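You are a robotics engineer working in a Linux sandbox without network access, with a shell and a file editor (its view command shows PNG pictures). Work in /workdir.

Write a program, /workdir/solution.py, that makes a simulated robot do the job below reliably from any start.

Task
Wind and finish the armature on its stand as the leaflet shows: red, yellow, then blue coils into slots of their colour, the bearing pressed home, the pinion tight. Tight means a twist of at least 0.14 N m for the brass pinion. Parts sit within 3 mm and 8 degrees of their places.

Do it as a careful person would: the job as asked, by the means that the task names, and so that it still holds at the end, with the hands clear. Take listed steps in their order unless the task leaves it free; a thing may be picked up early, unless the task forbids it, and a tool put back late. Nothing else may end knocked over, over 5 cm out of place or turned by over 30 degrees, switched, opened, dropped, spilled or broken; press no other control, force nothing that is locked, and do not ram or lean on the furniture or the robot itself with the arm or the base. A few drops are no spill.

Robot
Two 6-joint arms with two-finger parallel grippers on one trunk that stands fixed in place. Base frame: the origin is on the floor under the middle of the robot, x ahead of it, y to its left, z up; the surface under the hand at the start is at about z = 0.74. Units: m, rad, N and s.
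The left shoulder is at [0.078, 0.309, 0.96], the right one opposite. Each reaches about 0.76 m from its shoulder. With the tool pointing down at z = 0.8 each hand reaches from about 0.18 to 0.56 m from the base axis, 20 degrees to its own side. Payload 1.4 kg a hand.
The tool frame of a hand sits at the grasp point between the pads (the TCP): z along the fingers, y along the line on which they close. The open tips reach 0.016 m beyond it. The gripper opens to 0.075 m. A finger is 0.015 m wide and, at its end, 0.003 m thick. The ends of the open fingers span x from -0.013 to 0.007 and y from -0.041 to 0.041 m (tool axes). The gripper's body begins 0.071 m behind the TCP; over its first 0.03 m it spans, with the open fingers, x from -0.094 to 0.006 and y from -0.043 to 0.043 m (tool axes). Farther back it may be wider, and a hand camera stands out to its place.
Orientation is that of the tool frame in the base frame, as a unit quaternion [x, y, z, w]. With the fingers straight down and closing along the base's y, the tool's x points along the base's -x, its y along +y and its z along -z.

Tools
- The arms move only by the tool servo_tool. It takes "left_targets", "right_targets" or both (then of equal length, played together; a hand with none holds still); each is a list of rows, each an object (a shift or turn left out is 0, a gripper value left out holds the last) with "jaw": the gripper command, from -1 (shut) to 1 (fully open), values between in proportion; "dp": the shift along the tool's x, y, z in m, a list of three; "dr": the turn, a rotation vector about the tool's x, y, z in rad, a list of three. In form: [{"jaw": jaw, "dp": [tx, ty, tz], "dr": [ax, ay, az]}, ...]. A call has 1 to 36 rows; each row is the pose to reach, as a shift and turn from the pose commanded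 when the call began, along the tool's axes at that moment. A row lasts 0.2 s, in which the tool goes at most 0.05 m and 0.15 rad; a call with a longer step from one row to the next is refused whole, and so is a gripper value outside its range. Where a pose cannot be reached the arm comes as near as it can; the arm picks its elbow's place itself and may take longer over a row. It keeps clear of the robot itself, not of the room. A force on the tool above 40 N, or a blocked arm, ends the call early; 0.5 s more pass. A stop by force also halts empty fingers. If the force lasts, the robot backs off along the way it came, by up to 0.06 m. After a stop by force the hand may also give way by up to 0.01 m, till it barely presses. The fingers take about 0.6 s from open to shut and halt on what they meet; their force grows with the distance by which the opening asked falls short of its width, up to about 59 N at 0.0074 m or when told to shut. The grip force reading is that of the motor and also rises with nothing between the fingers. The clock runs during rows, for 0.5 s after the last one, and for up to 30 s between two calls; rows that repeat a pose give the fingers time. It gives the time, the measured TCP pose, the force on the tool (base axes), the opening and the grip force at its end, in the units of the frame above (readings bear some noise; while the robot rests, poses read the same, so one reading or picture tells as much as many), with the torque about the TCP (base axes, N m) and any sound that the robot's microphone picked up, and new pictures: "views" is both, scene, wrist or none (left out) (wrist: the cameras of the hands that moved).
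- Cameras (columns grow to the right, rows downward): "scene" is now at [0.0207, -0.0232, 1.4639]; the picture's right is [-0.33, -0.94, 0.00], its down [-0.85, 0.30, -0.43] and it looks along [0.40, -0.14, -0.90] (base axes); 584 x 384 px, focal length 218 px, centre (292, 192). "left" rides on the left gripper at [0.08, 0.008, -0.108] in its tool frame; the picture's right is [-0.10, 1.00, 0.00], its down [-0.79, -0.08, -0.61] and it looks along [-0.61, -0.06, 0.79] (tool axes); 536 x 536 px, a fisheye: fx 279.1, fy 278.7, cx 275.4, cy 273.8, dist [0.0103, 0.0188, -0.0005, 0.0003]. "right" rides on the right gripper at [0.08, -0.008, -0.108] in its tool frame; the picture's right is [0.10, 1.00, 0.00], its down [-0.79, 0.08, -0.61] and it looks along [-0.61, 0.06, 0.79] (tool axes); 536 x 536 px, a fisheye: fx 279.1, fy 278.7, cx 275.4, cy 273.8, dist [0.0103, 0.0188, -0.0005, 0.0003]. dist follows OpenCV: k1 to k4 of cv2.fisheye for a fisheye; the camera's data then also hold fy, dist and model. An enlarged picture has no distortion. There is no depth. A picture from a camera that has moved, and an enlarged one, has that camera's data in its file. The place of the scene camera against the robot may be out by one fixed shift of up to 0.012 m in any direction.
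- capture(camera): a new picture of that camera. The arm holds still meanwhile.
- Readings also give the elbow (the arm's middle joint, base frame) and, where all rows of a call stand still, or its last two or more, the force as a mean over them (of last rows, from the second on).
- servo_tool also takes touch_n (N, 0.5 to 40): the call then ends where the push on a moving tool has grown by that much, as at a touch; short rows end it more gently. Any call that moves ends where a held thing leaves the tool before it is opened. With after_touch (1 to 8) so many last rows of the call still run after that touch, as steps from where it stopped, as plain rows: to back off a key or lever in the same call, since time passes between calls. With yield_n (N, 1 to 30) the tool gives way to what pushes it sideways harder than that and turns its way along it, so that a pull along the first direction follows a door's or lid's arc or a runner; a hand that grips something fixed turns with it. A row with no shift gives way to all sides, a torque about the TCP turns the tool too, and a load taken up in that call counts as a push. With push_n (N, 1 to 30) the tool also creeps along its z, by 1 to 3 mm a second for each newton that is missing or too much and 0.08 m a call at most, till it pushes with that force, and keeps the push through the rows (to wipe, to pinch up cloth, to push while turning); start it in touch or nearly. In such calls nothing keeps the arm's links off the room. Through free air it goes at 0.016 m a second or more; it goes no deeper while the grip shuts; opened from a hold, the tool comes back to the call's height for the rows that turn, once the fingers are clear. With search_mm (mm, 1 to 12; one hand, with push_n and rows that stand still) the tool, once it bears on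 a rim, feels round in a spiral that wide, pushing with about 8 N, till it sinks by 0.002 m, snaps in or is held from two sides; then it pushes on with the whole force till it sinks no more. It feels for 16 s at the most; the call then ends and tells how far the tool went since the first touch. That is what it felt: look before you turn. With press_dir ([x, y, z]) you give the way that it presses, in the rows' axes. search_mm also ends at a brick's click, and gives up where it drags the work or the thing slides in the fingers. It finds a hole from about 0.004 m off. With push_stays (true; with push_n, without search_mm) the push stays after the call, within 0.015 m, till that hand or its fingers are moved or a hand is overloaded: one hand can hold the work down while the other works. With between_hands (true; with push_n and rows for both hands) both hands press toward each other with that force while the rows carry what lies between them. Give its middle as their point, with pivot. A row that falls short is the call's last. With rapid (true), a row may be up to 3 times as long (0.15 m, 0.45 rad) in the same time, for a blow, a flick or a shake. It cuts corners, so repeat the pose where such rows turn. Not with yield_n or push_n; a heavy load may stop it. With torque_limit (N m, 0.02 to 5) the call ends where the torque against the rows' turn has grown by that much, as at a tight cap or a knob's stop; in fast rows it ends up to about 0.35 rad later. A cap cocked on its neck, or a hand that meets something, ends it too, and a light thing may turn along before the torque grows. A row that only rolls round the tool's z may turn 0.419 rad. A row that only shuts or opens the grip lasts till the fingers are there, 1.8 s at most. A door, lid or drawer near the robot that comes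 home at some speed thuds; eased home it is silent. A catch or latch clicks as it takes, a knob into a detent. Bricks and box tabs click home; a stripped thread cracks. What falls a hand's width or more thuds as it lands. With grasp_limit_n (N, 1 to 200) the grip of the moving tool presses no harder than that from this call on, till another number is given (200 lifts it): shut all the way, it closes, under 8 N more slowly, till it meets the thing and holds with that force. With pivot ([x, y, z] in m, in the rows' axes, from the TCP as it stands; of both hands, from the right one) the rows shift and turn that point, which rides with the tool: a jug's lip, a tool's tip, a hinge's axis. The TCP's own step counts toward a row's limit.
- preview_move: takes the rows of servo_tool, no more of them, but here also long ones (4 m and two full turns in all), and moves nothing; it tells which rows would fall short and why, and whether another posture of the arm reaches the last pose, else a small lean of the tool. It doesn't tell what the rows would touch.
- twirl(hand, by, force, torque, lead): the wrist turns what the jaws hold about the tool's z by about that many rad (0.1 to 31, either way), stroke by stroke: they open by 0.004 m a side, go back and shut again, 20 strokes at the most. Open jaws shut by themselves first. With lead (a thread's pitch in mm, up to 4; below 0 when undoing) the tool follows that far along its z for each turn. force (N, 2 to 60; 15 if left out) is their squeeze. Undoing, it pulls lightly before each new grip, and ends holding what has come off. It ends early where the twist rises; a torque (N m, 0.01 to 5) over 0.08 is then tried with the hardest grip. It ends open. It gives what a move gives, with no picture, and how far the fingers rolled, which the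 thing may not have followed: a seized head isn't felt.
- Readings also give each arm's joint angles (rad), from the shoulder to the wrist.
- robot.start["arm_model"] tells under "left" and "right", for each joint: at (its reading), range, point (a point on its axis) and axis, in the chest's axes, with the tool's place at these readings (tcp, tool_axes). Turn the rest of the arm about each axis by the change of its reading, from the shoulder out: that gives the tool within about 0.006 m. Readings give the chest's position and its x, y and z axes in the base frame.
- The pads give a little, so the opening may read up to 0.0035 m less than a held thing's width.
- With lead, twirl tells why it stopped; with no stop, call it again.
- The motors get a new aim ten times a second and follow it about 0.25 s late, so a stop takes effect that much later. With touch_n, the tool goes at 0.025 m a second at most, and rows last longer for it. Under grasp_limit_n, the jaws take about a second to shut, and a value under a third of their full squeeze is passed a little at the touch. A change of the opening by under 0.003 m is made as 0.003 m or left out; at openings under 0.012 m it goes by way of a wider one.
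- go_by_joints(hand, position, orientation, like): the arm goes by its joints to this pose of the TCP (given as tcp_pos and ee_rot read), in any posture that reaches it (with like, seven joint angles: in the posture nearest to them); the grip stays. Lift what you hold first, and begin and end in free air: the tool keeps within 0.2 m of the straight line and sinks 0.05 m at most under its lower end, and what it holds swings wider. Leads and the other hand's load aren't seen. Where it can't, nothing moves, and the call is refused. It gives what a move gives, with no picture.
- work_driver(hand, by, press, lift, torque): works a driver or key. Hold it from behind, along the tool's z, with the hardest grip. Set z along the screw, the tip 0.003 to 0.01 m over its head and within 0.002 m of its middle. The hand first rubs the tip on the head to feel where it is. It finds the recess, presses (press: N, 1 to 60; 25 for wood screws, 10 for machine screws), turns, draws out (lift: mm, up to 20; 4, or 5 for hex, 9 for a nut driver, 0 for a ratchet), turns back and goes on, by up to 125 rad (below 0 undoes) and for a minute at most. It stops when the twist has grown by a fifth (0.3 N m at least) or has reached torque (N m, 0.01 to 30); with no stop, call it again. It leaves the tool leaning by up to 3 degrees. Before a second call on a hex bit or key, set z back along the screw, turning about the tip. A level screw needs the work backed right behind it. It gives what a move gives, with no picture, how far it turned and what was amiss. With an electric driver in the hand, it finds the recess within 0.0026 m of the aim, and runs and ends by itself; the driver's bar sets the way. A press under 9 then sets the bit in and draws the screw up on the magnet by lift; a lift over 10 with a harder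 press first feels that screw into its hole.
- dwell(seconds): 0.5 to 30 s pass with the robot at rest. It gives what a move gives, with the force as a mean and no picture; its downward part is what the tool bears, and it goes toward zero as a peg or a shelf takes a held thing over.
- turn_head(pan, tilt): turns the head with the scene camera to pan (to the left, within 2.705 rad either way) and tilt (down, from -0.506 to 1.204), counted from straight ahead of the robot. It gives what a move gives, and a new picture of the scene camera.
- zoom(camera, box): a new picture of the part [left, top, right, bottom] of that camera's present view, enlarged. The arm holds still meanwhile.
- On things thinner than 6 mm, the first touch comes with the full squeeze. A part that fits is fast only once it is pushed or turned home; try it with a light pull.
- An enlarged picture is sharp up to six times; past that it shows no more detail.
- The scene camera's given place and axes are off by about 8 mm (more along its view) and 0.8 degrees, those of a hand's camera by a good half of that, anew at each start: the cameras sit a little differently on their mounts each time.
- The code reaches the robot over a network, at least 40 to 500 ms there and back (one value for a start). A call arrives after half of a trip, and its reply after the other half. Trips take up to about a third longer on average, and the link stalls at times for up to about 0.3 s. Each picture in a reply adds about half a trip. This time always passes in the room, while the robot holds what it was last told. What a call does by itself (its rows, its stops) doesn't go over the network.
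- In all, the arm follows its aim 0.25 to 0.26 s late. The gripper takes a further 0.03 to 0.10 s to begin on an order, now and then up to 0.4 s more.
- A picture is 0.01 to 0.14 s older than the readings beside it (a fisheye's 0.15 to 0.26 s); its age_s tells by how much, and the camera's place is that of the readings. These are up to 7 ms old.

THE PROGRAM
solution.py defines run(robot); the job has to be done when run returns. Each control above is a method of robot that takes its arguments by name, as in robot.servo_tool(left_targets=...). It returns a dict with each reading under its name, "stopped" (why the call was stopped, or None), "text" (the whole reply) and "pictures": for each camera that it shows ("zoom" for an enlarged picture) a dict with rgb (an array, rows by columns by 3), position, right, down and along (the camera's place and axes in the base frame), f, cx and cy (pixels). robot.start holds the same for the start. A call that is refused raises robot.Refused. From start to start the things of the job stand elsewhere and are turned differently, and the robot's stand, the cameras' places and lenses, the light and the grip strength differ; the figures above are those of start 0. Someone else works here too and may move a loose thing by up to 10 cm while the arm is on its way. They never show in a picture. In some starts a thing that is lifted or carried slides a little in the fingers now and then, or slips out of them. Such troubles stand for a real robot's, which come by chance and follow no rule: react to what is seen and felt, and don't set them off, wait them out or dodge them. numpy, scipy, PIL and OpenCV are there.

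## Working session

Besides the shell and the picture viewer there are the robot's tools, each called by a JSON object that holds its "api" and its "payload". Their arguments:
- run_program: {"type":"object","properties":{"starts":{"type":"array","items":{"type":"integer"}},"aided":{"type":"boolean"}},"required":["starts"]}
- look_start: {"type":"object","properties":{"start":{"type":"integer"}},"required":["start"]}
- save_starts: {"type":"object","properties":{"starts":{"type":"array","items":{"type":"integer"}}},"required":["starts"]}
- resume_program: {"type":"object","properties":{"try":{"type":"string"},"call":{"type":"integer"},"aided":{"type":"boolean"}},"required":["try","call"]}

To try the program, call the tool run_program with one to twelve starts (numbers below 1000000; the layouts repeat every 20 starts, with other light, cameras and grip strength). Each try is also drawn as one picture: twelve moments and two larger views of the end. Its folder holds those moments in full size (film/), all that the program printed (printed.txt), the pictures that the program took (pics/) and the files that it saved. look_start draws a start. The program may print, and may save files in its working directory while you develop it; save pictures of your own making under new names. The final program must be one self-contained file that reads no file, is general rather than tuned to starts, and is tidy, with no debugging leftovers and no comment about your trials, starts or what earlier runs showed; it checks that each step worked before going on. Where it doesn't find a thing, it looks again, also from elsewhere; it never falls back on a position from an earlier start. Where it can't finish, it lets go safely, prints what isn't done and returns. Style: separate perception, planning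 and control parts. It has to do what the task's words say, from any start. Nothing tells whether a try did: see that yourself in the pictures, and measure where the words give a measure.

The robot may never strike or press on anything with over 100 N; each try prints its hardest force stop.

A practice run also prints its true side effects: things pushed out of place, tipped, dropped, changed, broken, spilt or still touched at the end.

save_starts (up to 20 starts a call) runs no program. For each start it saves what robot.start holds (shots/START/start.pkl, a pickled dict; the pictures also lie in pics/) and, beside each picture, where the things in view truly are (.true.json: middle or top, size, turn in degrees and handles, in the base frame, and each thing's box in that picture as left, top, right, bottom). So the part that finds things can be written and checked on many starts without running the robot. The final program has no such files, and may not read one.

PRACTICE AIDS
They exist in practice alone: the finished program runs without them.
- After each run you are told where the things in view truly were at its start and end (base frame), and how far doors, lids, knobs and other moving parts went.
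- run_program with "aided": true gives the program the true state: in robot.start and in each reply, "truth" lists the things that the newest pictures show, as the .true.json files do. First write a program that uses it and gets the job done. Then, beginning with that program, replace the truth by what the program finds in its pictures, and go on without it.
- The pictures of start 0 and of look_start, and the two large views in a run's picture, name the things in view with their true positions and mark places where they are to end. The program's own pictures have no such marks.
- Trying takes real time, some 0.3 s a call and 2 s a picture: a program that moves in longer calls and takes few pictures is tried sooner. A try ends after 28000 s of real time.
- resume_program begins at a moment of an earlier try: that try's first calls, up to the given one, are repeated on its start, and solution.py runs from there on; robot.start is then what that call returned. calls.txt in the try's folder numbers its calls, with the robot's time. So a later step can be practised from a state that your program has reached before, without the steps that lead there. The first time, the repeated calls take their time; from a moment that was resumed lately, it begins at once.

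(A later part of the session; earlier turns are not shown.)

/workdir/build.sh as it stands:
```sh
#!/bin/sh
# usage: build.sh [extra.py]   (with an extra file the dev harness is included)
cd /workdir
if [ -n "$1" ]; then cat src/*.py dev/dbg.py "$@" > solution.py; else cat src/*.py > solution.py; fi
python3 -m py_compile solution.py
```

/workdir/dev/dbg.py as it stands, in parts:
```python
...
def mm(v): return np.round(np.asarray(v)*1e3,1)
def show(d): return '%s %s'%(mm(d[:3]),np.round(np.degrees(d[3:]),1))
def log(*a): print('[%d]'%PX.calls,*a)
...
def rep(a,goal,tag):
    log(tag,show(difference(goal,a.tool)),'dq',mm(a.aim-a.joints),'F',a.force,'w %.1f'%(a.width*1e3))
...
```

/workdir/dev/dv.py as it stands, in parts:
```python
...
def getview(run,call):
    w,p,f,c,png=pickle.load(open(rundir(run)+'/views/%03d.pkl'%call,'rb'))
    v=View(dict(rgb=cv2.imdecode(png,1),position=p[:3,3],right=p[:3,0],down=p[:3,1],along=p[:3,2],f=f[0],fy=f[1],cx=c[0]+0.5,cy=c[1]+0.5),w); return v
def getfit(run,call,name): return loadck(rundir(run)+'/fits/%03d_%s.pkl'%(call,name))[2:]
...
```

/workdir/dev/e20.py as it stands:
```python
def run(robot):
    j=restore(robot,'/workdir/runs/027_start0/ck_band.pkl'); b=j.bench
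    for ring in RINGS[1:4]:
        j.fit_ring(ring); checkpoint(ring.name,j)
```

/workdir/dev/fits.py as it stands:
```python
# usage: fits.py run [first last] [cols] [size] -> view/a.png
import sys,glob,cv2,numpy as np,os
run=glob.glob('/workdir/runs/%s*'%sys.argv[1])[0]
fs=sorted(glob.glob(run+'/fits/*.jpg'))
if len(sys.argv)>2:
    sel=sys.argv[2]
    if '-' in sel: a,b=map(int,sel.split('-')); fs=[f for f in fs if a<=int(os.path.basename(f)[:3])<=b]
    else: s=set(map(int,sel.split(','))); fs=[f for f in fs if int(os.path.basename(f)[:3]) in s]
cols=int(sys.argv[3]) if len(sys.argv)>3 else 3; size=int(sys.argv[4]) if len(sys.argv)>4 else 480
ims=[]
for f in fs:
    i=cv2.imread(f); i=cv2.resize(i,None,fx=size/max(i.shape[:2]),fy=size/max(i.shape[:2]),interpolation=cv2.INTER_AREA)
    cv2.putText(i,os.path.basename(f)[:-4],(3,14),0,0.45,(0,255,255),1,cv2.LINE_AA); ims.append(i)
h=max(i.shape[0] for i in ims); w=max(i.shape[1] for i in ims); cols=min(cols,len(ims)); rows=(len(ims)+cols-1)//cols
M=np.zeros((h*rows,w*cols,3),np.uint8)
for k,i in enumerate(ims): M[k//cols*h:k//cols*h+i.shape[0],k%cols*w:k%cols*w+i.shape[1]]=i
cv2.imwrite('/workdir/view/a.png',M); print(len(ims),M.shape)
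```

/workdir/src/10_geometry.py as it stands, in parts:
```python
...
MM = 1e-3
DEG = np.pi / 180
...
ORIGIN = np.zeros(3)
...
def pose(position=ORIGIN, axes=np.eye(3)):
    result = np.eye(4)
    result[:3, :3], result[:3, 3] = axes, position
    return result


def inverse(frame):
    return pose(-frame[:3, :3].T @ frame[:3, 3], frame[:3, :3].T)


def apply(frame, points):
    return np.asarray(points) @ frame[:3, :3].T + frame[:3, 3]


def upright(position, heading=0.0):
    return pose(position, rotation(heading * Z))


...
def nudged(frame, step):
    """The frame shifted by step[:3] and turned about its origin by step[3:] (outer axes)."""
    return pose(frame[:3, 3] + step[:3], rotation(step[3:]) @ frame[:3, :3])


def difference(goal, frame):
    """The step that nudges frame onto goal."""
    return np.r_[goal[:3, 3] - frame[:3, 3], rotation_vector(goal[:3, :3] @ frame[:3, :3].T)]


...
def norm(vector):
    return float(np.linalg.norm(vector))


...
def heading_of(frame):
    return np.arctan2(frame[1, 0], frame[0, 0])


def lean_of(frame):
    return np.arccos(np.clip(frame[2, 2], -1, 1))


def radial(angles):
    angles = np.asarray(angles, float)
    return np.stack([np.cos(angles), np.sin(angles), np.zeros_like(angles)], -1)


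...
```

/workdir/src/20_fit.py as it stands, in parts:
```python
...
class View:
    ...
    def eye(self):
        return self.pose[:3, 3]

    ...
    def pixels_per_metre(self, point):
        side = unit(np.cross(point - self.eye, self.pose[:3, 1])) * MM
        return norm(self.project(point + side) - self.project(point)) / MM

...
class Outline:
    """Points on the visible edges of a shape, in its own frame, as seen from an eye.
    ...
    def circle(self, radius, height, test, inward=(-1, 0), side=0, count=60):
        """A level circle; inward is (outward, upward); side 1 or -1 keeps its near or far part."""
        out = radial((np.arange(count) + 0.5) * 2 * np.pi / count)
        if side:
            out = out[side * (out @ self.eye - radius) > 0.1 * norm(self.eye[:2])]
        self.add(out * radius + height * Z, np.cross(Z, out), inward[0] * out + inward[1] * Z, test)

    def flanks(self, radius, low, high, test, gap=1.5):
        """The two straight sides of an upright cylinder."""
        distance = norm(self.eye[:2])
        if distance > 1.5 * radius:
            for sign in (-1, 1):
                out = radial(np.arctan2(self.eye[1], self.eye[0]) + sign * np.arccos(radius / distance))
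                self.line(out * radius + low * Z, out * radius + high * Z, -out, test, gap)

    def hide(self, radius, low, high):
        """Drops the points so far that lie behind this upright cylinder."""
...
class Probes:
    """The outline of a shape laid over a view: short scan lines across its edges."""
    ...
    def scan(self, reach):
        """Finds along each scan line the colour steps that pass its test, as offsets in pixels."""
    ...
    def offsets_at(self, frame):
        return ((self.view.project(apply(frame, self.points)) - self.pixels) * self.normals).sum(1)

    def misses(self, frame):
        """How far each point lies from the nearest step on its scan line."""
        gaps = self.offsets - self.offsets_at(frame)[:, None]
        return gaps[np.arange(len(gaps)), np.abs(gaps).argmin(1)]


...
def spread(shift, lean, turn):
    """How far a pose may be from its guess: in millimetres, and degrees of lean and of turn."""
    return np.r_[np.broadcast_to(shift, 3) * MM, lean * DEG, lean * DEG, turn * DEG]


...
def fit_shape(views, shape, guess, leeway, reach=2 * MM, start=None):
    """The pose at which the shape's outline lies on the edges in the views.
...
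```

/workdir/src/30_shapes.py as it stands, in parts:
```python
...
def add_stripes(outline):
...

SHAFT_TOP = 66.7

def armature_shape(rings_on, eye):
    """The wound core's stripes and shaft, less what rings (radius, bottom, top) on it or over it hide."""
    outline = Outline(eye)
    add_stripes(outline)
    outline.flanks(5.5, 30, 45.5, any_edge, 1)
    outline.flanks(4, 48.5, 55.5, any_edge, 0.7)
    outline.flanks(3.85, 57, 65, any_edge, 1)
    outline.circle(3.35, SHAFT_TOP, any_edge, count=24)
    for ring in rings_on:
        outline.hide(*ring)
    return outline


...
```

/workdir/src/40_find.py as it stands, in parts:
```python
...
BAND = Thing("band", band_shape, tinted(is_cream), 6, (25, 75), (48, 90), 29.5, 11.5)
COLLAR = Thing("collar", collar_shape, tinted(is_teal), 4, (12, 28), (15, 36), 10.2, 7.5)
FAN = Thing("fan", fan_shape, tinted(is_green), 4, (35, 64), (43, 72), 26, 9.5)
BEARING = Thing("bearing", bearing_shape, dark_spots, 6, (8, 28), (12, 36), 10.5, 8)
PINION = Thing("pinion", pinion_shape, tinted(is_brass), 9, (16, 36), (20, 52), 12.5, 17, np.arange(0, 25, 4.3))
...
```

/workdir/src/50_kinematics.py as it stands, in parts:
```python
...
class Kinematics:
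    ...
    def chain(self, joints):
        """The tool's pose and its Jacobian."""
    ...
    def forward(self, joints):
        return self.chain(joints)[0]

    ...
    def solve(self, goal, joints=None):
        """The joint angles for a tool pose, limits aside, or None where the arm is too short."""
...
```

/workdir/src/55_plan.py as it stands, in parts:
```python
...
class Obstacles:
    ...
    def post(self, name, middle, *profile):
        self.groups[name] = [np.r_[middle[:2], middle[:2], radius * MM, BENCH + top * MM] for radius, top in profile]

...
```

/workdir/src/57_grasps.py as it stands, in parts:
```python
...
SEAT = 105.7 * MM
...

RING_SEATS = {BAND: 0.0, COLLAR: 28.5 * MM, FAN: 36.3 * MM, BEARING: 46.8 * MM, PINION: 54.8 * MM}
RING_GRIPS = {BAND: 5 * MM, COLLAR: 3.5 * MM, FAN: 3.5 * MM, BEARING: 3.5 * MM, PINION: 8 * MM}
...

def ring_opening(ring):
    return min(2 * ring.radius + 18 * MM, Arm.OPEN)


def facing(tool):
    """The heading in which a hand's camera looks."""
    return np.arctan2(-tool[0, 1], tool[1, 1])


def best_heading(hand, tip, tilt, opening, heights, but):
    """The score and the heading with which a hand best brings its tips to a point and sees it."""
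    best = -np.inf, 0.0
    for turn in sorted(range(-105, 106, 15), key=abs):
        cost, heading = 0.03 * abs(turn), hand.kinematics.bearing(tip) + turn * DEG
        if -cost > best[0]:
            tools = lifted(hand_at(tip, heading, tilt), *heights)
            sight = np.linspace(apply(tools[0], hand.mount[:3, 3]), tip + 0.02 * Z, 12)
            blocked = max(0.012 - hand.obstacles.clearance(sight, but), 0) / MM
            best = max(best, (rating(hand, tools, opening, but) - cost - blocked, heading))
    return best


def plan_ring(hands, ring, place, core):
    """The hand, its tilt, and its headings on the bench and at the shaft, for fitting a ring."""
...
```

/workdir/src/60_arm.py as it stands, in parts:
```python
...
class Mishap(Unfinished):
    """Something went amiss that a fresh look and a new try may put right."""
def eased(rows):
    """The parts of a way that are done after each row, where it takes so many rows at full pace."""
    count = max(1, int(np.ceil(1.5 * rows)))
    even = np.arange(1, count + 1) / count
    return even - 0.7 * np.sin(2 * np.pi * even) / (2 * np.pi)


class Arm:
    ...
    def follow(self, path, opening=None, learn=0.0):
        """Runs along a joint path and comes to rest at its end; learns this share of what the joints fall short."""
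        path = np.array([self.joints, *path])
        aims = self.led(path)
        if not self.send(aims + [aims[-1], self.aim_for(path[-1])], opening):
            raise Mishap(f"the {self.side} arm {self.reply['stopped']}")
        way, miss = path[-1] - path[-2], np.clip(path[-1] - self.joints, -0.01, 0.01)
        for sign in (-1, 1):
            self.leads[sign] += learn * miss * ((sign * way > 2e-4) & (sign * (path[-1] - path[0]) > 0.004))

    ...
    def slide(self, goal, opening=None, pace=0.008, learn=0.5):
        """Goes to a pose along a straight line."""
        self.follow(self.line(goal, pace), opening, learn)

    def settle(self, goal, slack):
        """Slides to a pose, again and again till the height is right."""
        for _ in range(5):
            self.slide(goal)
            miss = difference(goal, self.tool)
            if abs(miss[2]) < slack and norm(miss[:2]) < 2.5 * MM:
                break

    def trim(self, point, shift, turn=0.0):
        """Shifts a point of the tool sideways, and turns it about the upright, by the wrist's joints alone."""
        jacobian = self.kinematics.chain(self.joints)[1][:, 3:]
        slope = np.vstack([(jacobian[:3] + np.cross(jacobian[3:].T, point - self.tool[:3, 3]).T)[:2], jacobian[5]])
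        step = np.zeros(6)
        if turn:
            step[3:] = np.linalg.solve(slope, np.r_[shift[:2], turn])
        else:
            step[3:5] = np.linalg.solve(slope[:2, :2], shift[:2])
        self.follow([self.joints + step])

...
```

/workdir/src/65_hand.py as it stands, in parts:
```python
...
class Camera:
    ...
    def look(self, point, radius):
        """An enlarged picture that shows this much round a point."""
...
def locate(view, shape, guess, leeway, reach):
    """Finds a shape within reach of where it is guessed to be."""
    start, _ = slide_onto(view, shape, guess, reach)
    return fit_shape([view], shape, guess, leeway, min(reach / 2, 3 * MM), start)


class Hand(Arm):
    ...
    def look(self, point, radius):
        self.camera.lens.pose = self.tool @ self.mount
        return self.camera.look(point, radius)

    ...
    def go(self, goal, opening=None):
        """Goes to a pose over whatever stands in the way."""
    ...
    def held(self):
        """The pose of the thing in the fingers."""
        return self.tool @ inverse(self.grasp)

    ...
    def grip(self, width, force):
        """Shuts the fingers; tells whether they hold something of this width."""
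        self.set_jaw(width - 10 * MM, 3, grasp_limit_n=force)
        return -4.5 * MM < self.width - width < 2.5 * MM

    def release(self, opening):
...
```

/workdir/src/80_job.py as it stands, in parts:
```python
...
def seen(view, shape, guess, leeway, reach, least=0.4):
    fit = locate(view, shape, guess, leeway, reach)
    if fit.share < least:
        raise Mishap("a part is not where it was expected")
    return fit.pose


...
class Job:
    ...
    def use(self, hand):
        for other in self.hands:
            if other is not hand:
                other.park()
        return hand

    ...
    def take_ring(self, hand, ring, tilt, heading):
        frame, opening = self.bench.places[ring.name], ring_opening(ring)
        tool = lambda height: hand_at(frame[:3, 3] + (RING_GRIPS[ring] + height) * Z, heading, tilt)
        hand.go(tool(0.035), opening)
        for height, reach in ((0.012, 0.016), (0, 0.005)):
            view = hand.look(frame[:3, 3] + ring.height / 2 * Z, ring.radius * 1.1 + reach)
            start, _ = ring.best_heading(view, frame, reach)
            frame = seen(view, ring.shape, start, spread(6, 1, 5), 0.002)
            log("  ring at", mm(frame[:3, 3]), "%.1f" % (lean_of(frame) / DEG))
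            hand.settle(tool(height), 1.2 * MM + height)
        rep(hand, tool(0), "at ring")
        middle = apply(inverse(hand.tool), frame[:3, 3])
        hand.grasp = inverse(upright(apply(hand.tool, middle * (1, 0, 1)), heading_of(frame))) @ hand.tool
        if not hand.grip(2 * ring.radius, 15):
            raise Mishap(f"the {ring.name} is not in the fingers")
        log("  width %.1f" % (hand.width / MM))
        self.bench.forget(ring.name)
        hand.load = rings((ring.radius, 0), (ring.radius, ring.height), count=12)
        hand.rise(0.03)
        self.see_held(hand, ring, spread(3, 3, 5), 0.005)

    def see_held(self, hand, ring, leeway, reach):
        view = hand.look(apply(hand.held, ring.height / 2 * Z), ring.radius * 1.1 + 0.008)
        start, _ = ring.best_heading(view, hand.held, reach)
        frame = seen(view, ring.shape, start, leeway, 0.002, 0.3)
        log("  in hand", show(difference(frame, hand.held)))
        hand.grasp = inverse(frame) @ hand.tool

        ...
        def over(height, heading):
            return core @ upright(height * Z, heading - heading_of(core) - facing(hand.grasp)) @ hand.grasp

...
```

View /workdir/view/a.png

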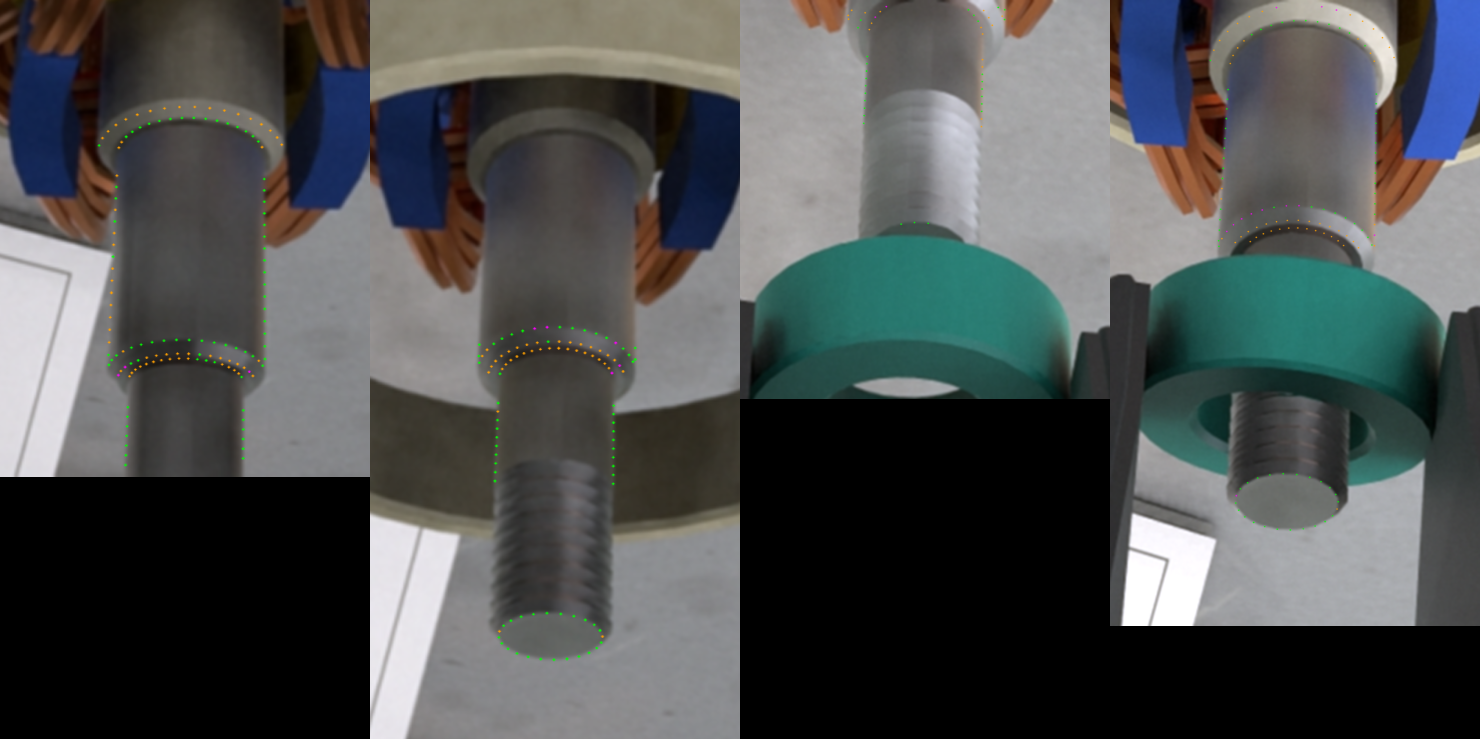

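```bash
cd /workdir && cat dev/cal.py dev/cal3.py; head -30 dev/cal6.py
```

```text
exec(open('/workdir/dev/dv.py').read())
def calibrate(views,make,P,free,frames,iters=6,reach=1.5*MM,lee=None,sig=2.0):
    lee=spread(20,10,10) if lee is None else lee
    P0=dict(P)
    for it in range(iters):
        rr=reach*(1 if it<iters/2 else 0.4)
        frames=[fit_shape([v],make(P),f,lee,rr).pose for v,f in zip(views,frames)]
        n=len(free); A=np.eye(n)/sig**2; b=np.array([(P0[k]-P[k])/sig**2 for k in free])*0
        for v,f in zip(views,frames):
            pr=Probes(v,make(P),f); w=max(2.5,rr*v.pixels_per_metre(f[:3,3])); pr.scan(int(w)+2); m=pr.misses(f)
            W=np.maximum(1-(m/w)**2,0)**2
            Jp=np.column_stack([(pr.offsets_at(nudged(f,1e-5*e))-pr.offsets_at(f))/1e-5 for e in np.eye(6)])
            Jd=[]
            for k in free:
                for eps in (1e-2,-1e-2,1e-3,-1e-3,1e-4,-1e-4):
                    Q=dict(P);Q[k]+=eps; q=Probes(v,make(Q),f)
                    if len(q.pixels)==len(pr.pixels) and np.abs(q.pixels-pr.pixels).max()<0.3: break
                Jd.append(np.clip(((q.pixels-pr.pixels)*pr.normals).sum(1)/eps,-30,30))
            Jd=np.column_stack(Jd)
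            H=Jp.T@(W[:,None]*Jp)+np.kron(np.eye(2),f[:3,:3])@np.diag(1/lee**2)@np.kron(np.eye(2),f[:3,:3]).T; C=Jd.T@(W[:,None]*Jp); Hi=np.linalg.inv(H)
            A+=Jd.T@(W[:,None]*Jd)-C@Hi@C.T; b+=Jd.T@(W*m)-C@Hi@(Jp.T@(W*m))
        d=np.linalg.solve(A,b)
        for k,x in zip(free,d): P[k]+=x
    sd=np.sqrt(np.diag(np.linalg.inv(A)))
    print({k:'%.2f+-%.2f'%(P[k],s*0.4) for k,s in zip(free,sd)})
    fits=[fit_shape([v],make(P),f,lee,reach*0.4) for v,f in zip(views,frames)]
    for f in fits: print(f.pose[:3,3]*1e3,np.degrees(rotation_vector(f.pose[:3,:3])),'%.2f'%f.share,f.doubt[:3]*1e3,np.degrees(f.doubt[3:]))
    return [f.pose for f in fits]
def measure(view,frame,uv,plane='side'):
    """pixel -> (radius,z) on the plane through the axis facing the eye"""
    F=inverse(frame); e=apply(F,view.eye); d=view.ray(np.array(uv,float))@F[:3,:3].T
    if plane=='side':
        n=unit(np.r_[e[:2],0]); p=e-d*(e@n)/(d@n); return np.array([p@np.cross(Z,n),p[2]])*1e3
    p=e+d*(plane*MM-e[2])/d[2]; return p*1e3
W0=np.array([135.,134,123])
exec(open('/workdir/dev/cal.py').read())
fr=pickle.load(open('dev/corefr.pkl','rb'))
def unwarp(v,f,z0,z1,half=34,s=9):
    F=inverse(f); e=apply(F,v.eye); n=unit(np.r_[e[:2],0]); side=np.cross(Z,n)
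    a,z=np.meshgrid(np.arange(-half,half,1/s),np.arange(z1,z0,-1/s))
    im=np.clip(v.sample(v.project(apply(f,(a[...,None]*side+z[...,None]*Z)*MM)))*1.4,0,255).astype(np.uint8)
    for zz in range(int(np.ceil(z0/5))*5,int(z1),5):
        y=int((z1-zz)*s); cv2.line(im,(0,y),(18,y),(0,255,0)); cv2.putText(im,str(zz),(20,y+4),0,0.4,(0,255,0)); cv2.line(im,(half*s-4,y),(half*s+4,y),(0,255,0))
        for aa in range(-30,31,5): cv2.circle(im,(int((aa+half)*s),y),1,(255,0,0),-1)
    return im
L=lambda n:View(loadpic('runs/005_start0/'+n+'.pkl'),W0)
sheet([unwarp(L('core4'),fr[3],-5,75,20,12),unwarp(View(loadpic('runs/004_start0/pics/013_zoom.png'),W0),fr[6],-80,0,34,12)],cols=2)
exec(open('/workdir/dev/cal.py').read())
import sys
is_teal=colour(168,14,0.4); is_green=colour(150,16,0.25); is_brass=colour(41,7,0.5); is_cream=colour(50,16,0.14,0.45)
TE,GE,BE,CE=map(border_of,(is_teal,is_green,is_brass,is_cream))
LT,DK=brighter(1.15),brighter(0.87)
def collar(P):
    def shape(eye):
        o=Outline(eye); o.silhouette(rings((P['R']-0.3,0),(P['R'],0.3),(P['R'],P['h']-0.3),(P['R']-0.3,P['h'])),TE)
        o.circle(P['r2'],P['h']-0.15,LT,side=1); o.circle(P['r'],P['h']-0.2,DK); return o
    return shape
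def fan(P):
    def shape(eye):
        o=Outline(eye); o.circle(P['R'],0,GE,(-1,1),side=1,count=120); o.circle(P['hub'],P['h'],LT,count=40); o.circle(P['r'],P['h']-0.2,DK,count=40)
        for out in radial(np.arange(14)*np.pi/7):
            across=np.cross(Z,out)
            for s in (-1,1): o.line(out*14+s*P['t']*across+P['hb']*Z,out*25+s*P['t']*across+P['hb']*Z,-s*across,LT,2.5)
            o.line(out*P['Rb']-0.3*across+P['hb']*Z,out*P['Rb']+0.3*across+P['hb']*Z,-out,GE if out@o.eye<0 else LT)
        return o
    return shape
def pinion(P):
    def shape(eye):
        o=Outline(eye); o.circle(P['r'],P['h'],DK,count=40)
        for out in radial(np.arange(14)*np.pi/7):
            ac=np.cross(Z,out); top=P['h']*Z; test=BE if out@unit(o.eye*[1,1,0])<-0.3 else LT
            for s in (-1,1): o.line(out*10.3+s*P['w0']*ac+top,out*12.2+s*P['w1']*ac+top,-s*ac,test,0.8)
            o.line(out*P['R']-0.5*ac+top,out*P['R']+0.5*ac+top,-out,test,0.5)
            if out@unit(o.eye*[1,1,0])>0.6: o.line(out*P['R']-0.5*ac+P['low']*Z,out*P['R']+0.5*ac+P['low']*Z,Z,BE,0.5)
        return o
    return shape
SEAL=brighter(0.7)
```

```bash
cd /workdir && cat > dev/cal7.py <<'E'
exec(open('/workdir/dev/dv.py').read())
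def calibrate(groups,P,free,iters=5,reach=0.7*MM,lee=None):
    """groups: [views, make(P), frame]"""
    lee=spread(20,10,10) if lee is None else lee
    for it in range(iters):
        rr=reach*(1 if it<iters/2 else 0.5); n=len(free); A=np.eye(n)/1.0; b=np.zeros(n)
        for g in groups:
            vs,make,f=g; f=g[2]=fit_shape(vs,make(P),f,lee,rr).pose
            H=np.kron(np.eye(2),f[:3,:3])@np.diag(1/lee**2)@np.kron(np.eye(2),f[:3,:3]).T; C=np.zeros((n,6)); gp=np.zeros(6)
            for v in vs:
                pr=Probes(v,make(P),f)
                if len(pr.points)<3: continue
                w=max(2.5,rr*v.pixels_per_metre(f[:3,3])); pr.scan(int(w)+2); m=pr.misses(f); W=np.maximum(1-(m/w)**2,0)**2; m=np.where(W>0,m,0)
                Jp=np.column_stack([(pr.offsets_at(nudged(f,1e-5*e))-pr.offsets_at(f))/1e-5 for e in np.eye(6)]); Jd=[]
                for k in free:
                    for eps in (1e-2,-1e-2,1e-3,-1e-3,1e-4,-1e-4):
                        Q=dict(P);Q[k]+=eps; q=Probes(v,make(Q),f)
                        if len(q.pixels)==len(pr.pixels) and np.abs(q.pixels-pr.pixels).max()<0.3: break
                    Jd.append(np.clip(((q.pixels-pr.pixels)*pr.normals).sum(1)/eps,-30,30))
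                Jd=np.column_stack(Jd); H+=Jp.T@(W[:,None]*Jp); C+=Jd.T@(W[:,None]*Jp); gp+=Jp.T@(W*m); A+=Jd.T@(W[:,None]*Jd); b+=Jd.T@(W*m)
            Hi=np.linalg.inv(H); A-=C@Hi@C.T; b-=C@Hi@gp
        for k,x in zip(free,np.linalg.solve(A,b)): P[k]+=x
    print({k:'%.2f+-%.2f'%(P[k],s*0.4) for k,s in zip(free,np.sqrt(np.diag(np.linalg.inv(A))))})
    for g in groups:
        f=fit_shape(g[0],g[1](P),g[2],lee,reach*0.5); g[2]=f.pose; print(f.pose[:3,3]*1e3,np.degrees(f.pose[:2,2]),np.round(f.shares,2))
if __name__=='__main__' and len(sys.argv)>1:
    def make(rings_on):
        def mk(P):
            def shape(eye):
                o=Outline(eye); add_stripes(o)
                o.flanks(P['ra'],30,45.5,any_edge,1); o.flanks(P['rb'],48.5,55.5,any_edge,0.7)
                for r,z in ((P['r0'],P['z0']),(P['ra'],P['z1']),(P['ra'],P['z2']),(P['r3'],P['z3']),(P['rb'],P['z4'])): o.circle(r,z,any_edge,(0,1),side=1,count=40)
                o.circle(P['rt'],P['top'],any_edge,count=24)
                for ring in rings_on: o.hide(*ring)
                return o
            return shape
        return mk
    G=[]
    for run,c in [('027',c) for c in (219,222,225,228,231)]+[('029',c) for c in (246,249,252,255)]:
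        shape,_,_,_,core=getfit(run,c,'armature'); G.append([[getview(run,c),getview(run,c+1)],make(shape.args[0]),core])
    P=dict(ra=5.5,rb=4,r0=7,z0=28.8,z1=28.8,z2=46.1,r3=4.8,z3=47.1,z4=47.1,rt=3.35,top=66.7)
    calibrate(G,P,list(P))
E
python3 dev/cal7.py x
```

```text
{'ra': '5.58+-0.00', 'rb': '3.97+-0.00', 'r0': '7.07+-0.01', 'z0': '27.83+-0.05', 'z1': '28.43+-0.04', 'z2': '46.06+-0.05', 'r3': '4.70+-0.01', 'z3': '46.88+-0.05', 'z4': '47.08+-0.04', 'rt': '3.38+-0.01', 'top': '66.57+-0.04'}
[ 451.794 -104.259  845.915] [-0.486 -0.561] [0.71 0.61]
[ 452.297 -104.188  846.096] [ 0.173 -0.116] [0.94 0.85]
[ 452.075 -104.151  845.908] [ 0.243 -0.092] [0.87 0.79]
[ 452.362 -104.13   846.051] [ 0.302 -0.029] [0.86 0.87]
[ 452.105 -103.66   846.035] [0.387 0.009] [0.86 0.86]
[ 451.806 -103.67   846.12 ] [ 0.208 -0.074] [0.88 0.75]
[ 451.533 -103.975  845.879] [ 0.219 -0.08 ] [0.88 0.63]
[ 451.447 -103.807  845.74 ] [ 0.244 -0.197] [0.89 0.61]
[ 453.515 -102.863  845.791] [1.501 0.614] [0.89 0.84]
```

```bash
cd /workdir && python3 - <<'E'
import re
p='src/30_shapes.py'; s=open(p).read()
a=s.index("    outline.flanks(5.5, 30, 45.5"); b=s.index("    for ring in rings_on:")
s=s[:a]+'''    outline.flanks(5.58, 30, 45.5, any_edge, 1)
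    outline.flanks(3.97, 48.5, 55.5, any_edge, 0.7)
    for radius, height in ((7.07, 27.83), (5.58, 28.43), (5.58, 46.06), (4.7, 46.88), (3.97, 47.08)):
        outline.circle(radius, height, any_edge, (0, 1), side=1, count=40)
    outline.circle(3.38, SHAFT_TOP, any_edge, count=24)
'''+s[b:]
s=s.replace("SHAFT_TOP = 66.7","SHAFT_TOP = 66.6")
open(p,'w').write(s)
E
cat > dev/rescale.py <<'E'
# usage: rescale.py shape factor : scales the lengths in a ring's shape function
import re,sys
p='/workdir/src/30_shapes.py'; s=open(p).read(); name,f=sys.argv[1],float(sys.argv[2])
a=s.index('def %s_shape'%name); b=s.index('\n\n\n',a); body=s[a:b]
g=lambda m:'%g'%round(float(m)*f,2)
body=re.sub(r'(tube|circle)\(([\d.]+), ([\d.]+)',lambda m:'%s(%s, %s'%(m[1],g(m[2]),g(m[3])),body)
body=re.sub(r'flanks\(([\d.]+), ([\d.]+), ([\d.]+)',lambda m:'flanks(%s, %s, %s'%(g(m[1]),g(m[2]),g(m[3])),body)
body=re.sub(r'([\d.]+) \* (Z|out|side|across)',lambda m:'%s * %s'%(g(m[1]),m[2]),body)
body=body.replace('circle(%s, top'%re.search(r'circle\(([\d.]+), top',body)[1],'circle(%s, top'%g(re.search(r'circle\(([\d.]+), top',body)[1])) if name=='pinion' else body
open(p,'w').write(s[:a]+body+s[b:]); print(body)
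E
python3 dev/rescale.py collar 1.0095; python3 dev/rescale.py fan 1.022; python3 dev/rescale.py bearing 1.01; python3 dev/rescale.py pinion 1.035
python3 - <<'E'
p='/workdir/src/60_arm.py'; s=open(p).read()
a=s.index("    def settle("); b=s.index("    def trim(")
s=s[:a]+'''    def dipped(self, point, depth):
        """The joints once the shoulder alone has lowered this point of the tool; that way it cannot stray."""
        shoulder = self.kinematics.chain(self.joints)[1][:, 1]
        rise = shoulder[2] + np.cross(shoulder[3:], point - self.tool[:3, 3])[2]
        return self.joints - depth / rise * np.eye(6)[1]

    def dip(self, point, depth, learn=0.0):
        step = self.dipped(point, depth) - self.joints
        self.follow(self.joints + eased(abs(depth) / 0.004)[:, None] * step, learn=learn)

    def settle(self, goal, slack):
        """Slides to a pose and makes sure of its height."""
        self.slide(goal)
        for _ in range(3):
            if abs(self.tool[2, 3] - goal[2, 3]) > slack:
                self.dip(self.tool[:3, 3], self.tool[2, 3] - goal[2, 3], 0.8)

'''+s[b:]
s=s.replace("(sign * (path[-1] - path[0]) > 0.004)","(sign * (path[-1] - path[0]) > 0.002)")
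open(p,'w').write(s)

p='/workdir/src/57_grasps.py'; s=open(p).read()
a=s.index("RING_SEATS ="); b=s.index("def ring_opening")
s=s[:a]+'''RING_SEATS = {BAND: 0.5 * MM, COLLAR: 28.5 * MM, FAN: 36.3 * MM, BEARING: 47 * MM, PINION: 55 * MM}
RING_GRIPS = {BAND: 4 * MM, COLLAR: 2.8 * MM, FAN: 2.8 * MM, BEARING: 2.8 * MM, PINION: 8 * MM}
TOP, SHOULDER, HEADS = SHAFT_TOP * MM, 47 * MM, 27 * MM
RING_GATES = {BAND: [(HEADS, 1 * MM)], COLLAR: [(TOP, 0.8 * MM), (SHOULDER, 0.5 * MM)],
              FAN: [(TOP, 0.8 * MM), (SHOULDER, 0.5 * MM)], BEARING: [(TOP, 0.35 * MM)], PINION: [(TOP, 0.35 * MM)]}
RING_DROPS = {BAND: 4 * MM, COLLAR: 36 * MM, FAN: 40 * MM, BEARING: 59 * MM, PINION: 64 * MM}


'''+s[b:]
open(p,'w').write(s)

p='/workdir/src/80_job.py'; s=open(p).read()
a=s.index("    def see_held(")
s=s[:a]+'''    def see_held(self, hand, ring, view):
        """Learns how the ring lies in the fingers, in which it may have slid or tipped."""
        middle = pose(ring.height / 2 * Z)
        best = None
        for tip in (0, 8, -8, 16, -16, 24, -24):
            guess = nudged(hand.held @ middle, np.r_[ORIGIN, tip * DEG * hand.tool[:3, 1]]) @ inverse(middle)
            fit = locate(view, ring.shape, ring.best_heading(view, guess, 0.004)[0], spread(3, 4, 5), 0.002)
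            best = fit if best is None or fit.share > best.share else best
            if best.share > 0.4:
                break
        log("  in hand %.2f" % best.share, show(difference(best.pose, hand.held)))
        if best.share < 0.25:
            raise Mishap(f"the {ring.name} is not seen in the fingers")
        hand.grasp = inverse(best.pose) @ hand.tool

    def see_armature(self, hand, core, ring=None):
        """The armature's pose, from a wide and a close picture; a held ring is measured too."""
        covers, near = list(self.fitted), apply(core, 0.05 * Z)
        if ring:
            near = apply(hand.held, 0 * Z)
        wide, close = hand.look(apply(core, 0.025 * Z), 0.055), hand.look(near, max(0.024, 1.2 * ring.radius if ring else 0))
        if ring:
            self.see_held(hand, ring, close)
            bottom = (inverse(core) @ hand.held)[2, 3] / MM
            covers.append((ring.radius / MM, bottom, bottom + ring.height / MM))
        shape = partial(armature_shape, covers)
        rough = seen(wide, shape, core, spread(6, 0.5, 2), 0.008, 0.3)
        return fit_shape([wide, close], shape, core, spread(6, 0.5, 2), 0.7 * MM, rough).pose, close

    def pass_gate(self, hand, ring, core, entry, tolerance):
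        """Eases the held ring past the place at this height where the armature widens; returns the armature's pose."""
        hunts, pushes = [0, 0.6, -0.6, 1.2, -1.2], 0
        for _ in range(30):
            core, _ = self.see_armature(hand, core, ring)
            bottom, on_core = hand.held[:3, 3], inverse(core) @ hand.held
            gap = on_core[2, 3] - entry
            landing = hand.kinematics.forward(hand.dipped(bottom, gap)) @ inverse(hand.grasp)
            miss = apply(core, entry * Z) + hunts[0] * MM * radial(facing(hand.tool)) - landing[:3, 3]
            log("  on core", mm(on_core[:3, 3]), "tip %.1f" % (lean_of(on_core) / DEG), "gap %.1f miss" % (gap / MM), mm(miss), "lean", np.degrees(core[:2, 2]), hand.force)
            if gap < -1.5 * MM:
                return core
            if pushes == 2 and len(hunts) > 1:
                hunts, pushes = hunts[1:], 0
                hand.dip(bottom, -4 * MM)
            elif pushes and gap < 1.5 * MM or norm(miss[:2]) < tolerance and gap < 8 * MM and lean_of(on_core) < 3 * DEG:
                pushes += gap < 1.5 * MM or not pushes
                hand.dip(bottom, gap + 3.5 * MM)
            elif lean_of(on_core) > 3 * DEG or norm(miss[:2]) > 4 * MM or not 1 * MM < gap < 8 * MM:
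                hand.slide(over(core, entry + 4 * MM, hand.grasp, facing(hand.tool)))
            else:
                hand.trim(bottom, miss)
        raise Mishap(f"the {ring.name} does not go over the shaft")

    def lower_ring(self, hand, ring, heading):
        """Brings the held ring down over the shaft, lining it up above each narrow place."""
        core = self.bench.places["core"]
        hand.go(over(core, 0.082, hand.grasp, heading))
        core, _ = self.see_armature(hand, core, ring)
        for entry, tolerance in RING_GATES[ring]:
            hand.slide(over(core, entry + 4.5 * MM, hand.grasp, facing(hand.tool)))
            core = self.pass_gate(hand, ring, core, entry, tolerance)
        goal = over(core, RING_DROPS[ring], hand.grasp, facing(hand.tool))
        hand.slide(goal, learn=0)
        rep(hand, goal, "lowered")
        return core

    def fit_ring(self, ring):
        hand, tilt, on_bench, at_shaft = plan_ring(self.hands, ring, self.bench.places[ring.name], self.bench.places["core"])
        log("---", ring.name, hand.side, round(tilt / DEG), round(on_bench / DEG), round(at_shaft / DEG))
        self.take_ring(self.use(hand), ring, tilt, on_bench)
        core = self.lower_ring(hand, ring, at_shaft)
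        hand.release(ring_opening(ring))
        seat = RING_SEATS[ring] / MM
        self.fitted.append((ring.radius / MM, seat, seat + ring.height / MM))
        self.loose.remove(ring)
        core, _ = self.see_armature(hand, core)
        view = hand.look(apply(core, (RING_SEATS[ring] + ring.height / 2) * Z), ring.radius * 1.1 + 0.012)
        fit = locate(view, ring.shape, core @ pose(RING_SEATS[ring] * Z), spread((4, 4, 8), 3, 1), 0.012)
        way = fit.pose[:3, 3] - view.eye; side = radial(facing(hand.tool)); off = fit.pose[:3, 3] - apply(core, (inverse(core) @ fit.pose)[2, 3] * Z)
        log("  seated %.2f" % fit.share, show(difference(inverse(core) @ fit.pose, np.eye(4))), "core", show(difference(core, self.bench.places["core"])), "scale %.4f" % (1 - (off @ side) / (way @ side)))
        self.bench.obstacles.post(ring.name, self.bench.places["core"][:3, 3], (ring.radius / MM, (SEAT + RING_SEATS[ring] + ring.height) / MM))
        hand.rise(0.04)
'''
s=s.replace("self.see_held(hand, ring, spread(3, 3, 5), 0.005)","self.see_held(hand, ring, hand.look(hand.held[:3, 3], max(0.024, 1.2 * ring.radius)))")
s=s.replace("hand.grip(2 * ring.radius, 15)","hand.grip(2 * ring.radius, 15 if ring is BAND else 35)")
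open(p,'w').write(s)
p='/workdir/src/57_grasps.py'; s=open(p).read()
s=s.replace('''def best_heading(hand''','''def over(core, height, grasp, heading):
    """The tool's pose that holds a ring on the core's axis, at this height."""
    return core @ upright(height * Z, heading - heading_of(core) - facing(grasp)) @ grasp


def best_heading(hand''')
open(p,'w').write(s)
E
./build.sh dev/e20.py
```

```text
def collar_shape(eye):
    outline = Outline(eye)
    outline.silhouette(tube(10.5, 7.6), EDGE_OF[is_teal])
    outline.circle(10.46, 7.44, LIGHTER, side=1)
    outline.circle(5.77, 7.39, DARKER)
    return outline
def fan_shape(eye):
    outline = Outline(eye)
    outline.circle(26.57, 0, EDGE_OF[is_green], (-1, 1), side=1, count=160)
    outline.flanks(26.57, 0, 6.13, EDGE_OF[is_green], 1)
    outline.circle(9.95, 9.35, LIGHTER, count=40)
    outline.circle(5.85, 9.15, DARKER, count=40)
    return outline
def bearing_shape(eye):
    outline = Outline(eye)
    outline.circle(9.15, 8.47, MUCH_DARKER, side=1)
    outline.circle(9.15, 7.22, MUCH_DARKER, side=-1)
    outline.circle(6.03, 8.47, MUCH_DARKER, (1, 0), side=-1, count=40)
    outline.circle(6.03, 7.22, MUCH_DARKER, (1, 0), side=1, count=40)
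    outline.circle(4.35, 8.27, DARKER, count=30)
    outline.silhouette(tube(10.61, 8.47), any_edge, 40)
    return outline
def pinion_shape(eye):
    outline, top = Outline(eye), 17.39 * Z
    outline.circle(4.32, top[2], DARKER, count=40)
    for out in radial(np.arange(14) * np.pi / 7):
        across, nearness = np.cross(Z, out), out @ unit(outline.eye * (1, 1, 0))
        edge = EDGE_OF[is_brass] if nearness < -0.3 else LIGHTER
        for side in (-1, 1):
            outline.line(10.66 * out + 1.51 * side * across + top, 12.63 * out + 0.86 * side * across + top, -side * across, edge, 0.8)
        tip = np.array([12.94 * out - 0.52 * across, 12.94 * out + 0.52 * across])
        outline.line(*(tip + top), -out, edge, 0.5)
        if nearness > 0.6:
            outline.line(*(tip + 4.37 * Z), Z, EDGE_OF[is_brass], 0.5)
    return outline
```

{"api": "resume_program", "payload": {"try": "027_start0", "call": 233}}

```text
start 0: the program ran to its end; ended at 777 s after 114 calls; force stops 0; side effects: none; picture: runs/030_start0/film.png
truly, at the start (base frame, m): unwound core middle [0.53, -0.26, 0.828], turned -70.0 degrees; red sleeved coil middle [0.495, 0.038, 0.768], turned 0.0 degrees; red sleeved coil middle [0.495, 0.08, 0.768], turned 0.0 degrees; yellow sleeved coil middle [0.495, 0.122, 0.772], turned 0.0 degrees; yellow sleeved coil middle [0.495, 0.164, 0.772], turned 0.0 degrees; blue sleeved coil middle [0.495, 0.206, 0.776], turned 0.0 degrees; blue sleeved coil middle [0.495, 0.248, 0.776], turned 0.0 degrees; binding band middle [0.587, -0.376, 0.746], turned -82.0 degrees; shaft collar middle [0.541, -0.127, 0.744], turned -74.0 degrees; cooling fan middle [0.365, -0.255, 0.745], turned -73.0 degrees; ball bearing middle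 [0.405, -0.44, 0.744], turned -118.0 degrees; brass pinion middle [0.394, -0.352, 0.749], turned -117.0 degrees
truly, at the end (base frame, m): unwound core middle [0.455, -0.1, 0.832], turned -90.0 degrees; red sleeved coil middle [0.463, -0.1, 0.834], turned -90.0 degrees; red sleeved coil middle [0.447, -0.1, 0.834], turned 91.0 degrees; yellow sleeved coil middle [0.459, -0.093, 0.838], turned -30.0 degrees; yellow sleeved coil middle [0.451, -0.107, 0.838], turned 151.0 degrees; blue sleeved coil middle [0.451, -0.093, 0.842], turned 30.0 degrees; blue sleeved coil middle [0.46, -0.107, 0.842], turned -150.0 degrees; binding band middle [0.456, -0.099, 0.852], turned -46.0 degrees; cooling fan middle [0.455, -0.1, 0.887], turned -56.0 degrees; ball bearing middle [0.455, -0.1, 0.898], turned -64.0 degrees; brass pinion middle [0.394, -0.352, 0.749], turned -117.0 degrees; leaflet middle [0.801, -0.17, 0.873], turned -84.0 degrees
 ] lean [ 0.24 -0.07] [-1.4 -1.6 -1.8]
[295] lowered [ 0.9 -0.2 -0.3] [-0.1  0.  -0.1] dq [  1.3  -0.4 -10.   -0.2   7.3   6.5] F [-0.6 -0.5 -0.4] w 52.5
[299]   seated 0.70 [-1.1 -1.2 37.1] [-1.4 -0.4  0. ] core [-0.8  0.   0.3] [0.1 0.2 0.1] scale 1.0129
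== checkpoint fan call 300
[300] --- bearing right 20 -22 26
[302]   ring at [ 400.5 -445.2  737.1] 2.0
[304]   ring at [ 400.3 -445.   737.1] 2.2
[305] at ring [ 1.8 -0.1 -0.1] [-0.  -0.4 -0.1] dq [ 2.9 -3.4 -5.3 -8.4  4.5  8.6] F [-1.   0.1  0. ] w 40.4
[306]   width 20.6
[308]   in hand 0.62 [ 2.6 -0.9 -1. ] [-0.1  0.7  1.7]
[311]   in hand 0.55 [0.  0.1 0. ] [-0.   0.2  0.3]
[314]   in hand 0.59 [-0.4 -0.3  0.3] [-0.1  0.2 -0.6]
[314]   on core [ 0.6 -1.  71.8] tip 0.3 gap 5.2 miss [-0.1  1.3  0. ] lean [ 0.17 -0.15] [ 1.5  0.7 -0.1]
[317]   in hand 0.59 [-0.2 -0.1  0.1] [-0.1  0.2  0.7]
[317]   on core [ 1.3  0.3 72.3] tip 0.3 gap 5.7 miss [-0.8 -0.  -0. ] lean [ 0.12 -0.12] [-0.4 -1.3 -0.1]
[320]   in hand 0.60 [-0.3 -0.2  0.3] [-0.  -0.  -2.2]
[320]   on core [ 1.   0.2 72.7] tip 0.3 gap 6.1 miss [-0.5  0.  -0. ] lean [ 0.11 -0.11] [-0.1 -0.4 -1.2]
[323]   in hand 0.58 [ 0.4  0.3 -0.3] [ 0.  -0.   0.5]
[323]   on core [ 1.5  0.6 72.6] tip 0.2 gap 6.0 miss [-1.  -0.3 -0. ] lean [ 0.11 -0.1 ] [-1.3 -0.5 -1.2]
[326]   in hand 0.55 [ 0.3  0.2 -0.2] [ 0.1 -0.2  0.6]
[326]   on core [-0.  -0.  72.1] tip 0.3 gap 5.5 miss [ 0.5  0.3 -0. ] lean [ 0.11 -0.13] [2.6 0.4 0.1]
[329]   in hand 0.62 [-0.4 -0.2  0.3] [-0.1  0.2 -0.3]
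[329]   on core [ 1.4  0.8 72.9] tip 0.2 gap 6.3 miss [-0.9 -0.5 -0. ] lean [ 0.13 -0.13] [ 0.6  0.1 -0.5]
[332]   in hand 0.60 [ 0.2  0.1 -0.2] [ 0.  -0.   0.2]
[332]   on core [-0.4 -0.  72.3] tip 0.5 gap 5.7 miss [ 0.9  0.3 -0. ] lean [ 0.1  -0.14] [ 1.5  1.1 -0.6]
[335]   in hand 0.55 [ 0.3  0.2 -0.2] [ 0.2 -0.3  2.2]
[335]   on core [ 1.9  1.3 72.6] tip 0.4 gap 6.0 miss [-1.4 -1.  -0. ] lean [ 0.11 -0.14] [ 1.1  0.4 -0.4]
[338]   in hand 0.59 [-0.4 -0.2  0.3] [-0.2  0.3  0.9]
[338]   on core [ 0.4  0.6 72.7] tip 0.3 gap 6.1 miss [ 0.1 -0.3 -0. ] lean [ 0.1  -0.16] [-0.8 -0.7 -0.3]
[341]   in hand 0.58 [ 0.5  0.3 -0.4] [ 0.1 -0.3 -0.2]
[341]   on core [ 1.   1.  63.3] tip 1.5 gap -3.3 miss [-1.3 -1.2 -0. ] lean [-0.13 -0.28] [ 0.7  1.3 -0.3]
[342] lowered [-1.3 -1.1 -0.6] [-0.2  0.4  0.1] dq [ 1.2 -3.3 -5.1  4.7  5.4  4.6] F [ 2.3  0.4 -0.3] w 20.6
[346]   seated 0.40 [ 0.9  0.4 46.6] [-0.6  1.  -0. ] core [-1.1  0.2  0.4] [0.1 0.2 0.2] scale 0.9917
== checkpoint bearing call 347
```

```bash
cd /workdir && head -48 runs/030_start0/printed.txt | cut -c1-150; python3 dev/fits.py 030 267,270,299,308,314,317,341,344,346 3 450
```

```text
[233] --- collar right 20 64 26
[235]   ring at [ 536.9 -130.6  741.3] 0.5
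[237]   ring at [ 536.5 -130.   741.1] 0.4
[238] at ring [-0.6  0.5  0.6] [-0.   0.1  0.1] dq [ 3.4 -5.8 -6.1  2.   5.9  6.1] F [-3.6 -1.1  0.1] w 38.6
[239]   width 19.8
[241]   in hand 0.68 [ 0.1  0.1 -0.5] [ 0.7 -0.1 -0.6]
[244]   in hand 0.54 [ 0.3  0.2 -0.3] [ 0.1 -0.3 -0.1]
[247]   in hand 0.60 [-0.1 -0.   0.1] [ 0.1  0.1 -0.3]
[247]   on core [-0.4  0.2 70.2] tip 0.3 gap 3.6 miss [ 0.7 -0.  -0. ] lean [ 0.23 -0.09] [-0.3 -1.3  0.2]
[250]   in hand 0.72 [-0.4 -0.3  0.3] [-0.3  0.4  0.1]
[250]   on core [-1.6 -0.4 61.5] tip 1.9 gap -5.1 miss [ 1.1  0.2 -0. ] lean [ 0.2  -0.07] [ 1.2  0.6 -0.8]
[253]   in hand 0.51 [ 0.2  0.1 -0.2] [ 0.2 -0.5  0.5]
[253]   on core [ 0.2  0.5 52.5] tip 0.7 gap 5.5 miss [ 0.5 -0.2 -0. ] lean [0.38 0.03] [3.5 2.1 0.1]
[256]   in hand 0.51 [-0. -0.  0.] [-0.1 -0.  -0.6]
[256]   on core [ 0.3  0.3 52.6] tip 0.7 gap 5.6 miss [ 0.4  0.1 -0. ] lean [0.36 0.08] [ 1.1  0.2 -0.2]
[259]   in hand 0.54 [-0.2 -0.1  0.1] [-0.1  0.4 -0.2]
[259]   on core [-0.8 -0.2 44.9] tip 0.8 gap -2.1 miss [ 0.5  0.1 -0. ] lean [0.33 0.04] [ 1.1  0.2 -0.1]
[260] lowered [ 0.9 -0.  -0. ] [ 0. -0. -0.] dq [ 1.4 -3.7 -7.3 -1.6  5.7  5.7] F [1.2 0.9 0.4] w 19.8
[264]   seated 0.43 [-1.1 -0.5 29.5] [-1.  -1.3 -0.1] core [-0.8 -0.3  0.2] [-0.   0.4  0.1] scale 1.0104
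== checkpoint collar call 265
[265] --- fan right 20 8 26
[267]   ring at [ 359.8 -258.5  738.6] 0.9
[269]   ring at [ 359.4 -258.6  738.8] 0.8
[270] at ring [0.5 0.4 0.6] [-0.1 -0.2  0. ] dq [ 4.2 -8.  -4.  -3.3  8.3  7.6] F [-0.6 -0.5 -0.2] w 69.8
[271]   width 52.5
[273]   in hand 0.85 [ 0.4 -0.1 -0.2] [-0.8  1.1 -0. ]
[276]   in hand 0.87 [ 0.  0. -0.] [ 0.  0. -0.]
[279]   in hand 0.86 [-0. -0.  0.] [-0.  0.  0.]
[279]   on core [-0.9 -0.1 70.8] tip 0.1 gap 4.2 miss [ 1.3  0.3 -0. ] lean [ 0.3  -0.16] [-2.8 -1.5 -2.1]
[282]   in hand 0.86 [-0.  0.  0.] [ 0.  0. -0.]
[282]   on core [-0.4 -0.4 71. ] tip 0.2 gap 4.4 miss [ 0.8  0.6 -0. ] lean [ 0.26 -0.08] [2.2 0.8 0.4]
[285]   in hand 0.85 [ 0.  0. -0.] [-0.  0. -0.]
[285]   on core [ 1.   0.3 71.4] tip 0.5 gap 4.8 miss [-0.6 -0.1  0. ] lean [ 0.22 -0.13] [-1.1 -0.4 -1.6]
[288]   in hand 0.84 [-0. -0.  0.] [-0. -0.  0.]
[288]   on core [ 0.2 -0.1 62.9] tip 0.7 gap -3.7 miss [-0.5 -0.1 -0. ] lean [ 0.29 -0.05] [ 1.2 -0.3  0.3]
[291]   in hand 0.70 [ 0.1  0.  -0.1] [ 0.  0. -0.]
[291]   on core [ 0.5  0.2 53.5] tip 0.2 gap 6.5 miss [ 0.3  0.2 -0. ] lean [ 0.29 -0.15] [1.7 0.3 0.9]
[294]   in hand 0.77 [-0. -0.  0.] [-0.   0.1  0. ]
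[294]   on core [-0.8 -0.4 44.2] tip 1.3 gap -2.8 miss [ 0.4  0.2 -0. ] lean [ 0.24 -0.07] [-1.4 -1.6 -1.8]
[295] lowered [ 0.9 -0.2 -0.3] [-0.1  0.  -0.1] dq [  1.3  -0.4 -10.   -0.2   7.3   6.5] F [-0.6 -0.5 -0.4] w 52.5
[299]   seated 0.70 [-1.1 -1.2 37.1] [-1.4 -0.4  0. ] core [-0.8  0.   0.3] [0.1 0.2 0.1] scale 1.0129
== checkpoint fan call 300
[300] --- bearing right 20 -22 26
[302]   ring at [ 400.5 -445.2  737.1] 2.0
[304]   ring at [ 400.3 -445.   737.1] 2.2
[305] at ring [ 1.8 -0.1 -0.1] [-0.  -0.4 -0.1] dq [ 2.9 -3.4 -5.3 -8.4  4.5  8.6] F [-1.   0.1  0. ] w 40.4
[306]   width 20.6
[308]   in hand 0.62 [ 2.6 -0.9 -1. ] [-0.1  0.7  1.7]
10 (1800, 1350, 3)
```

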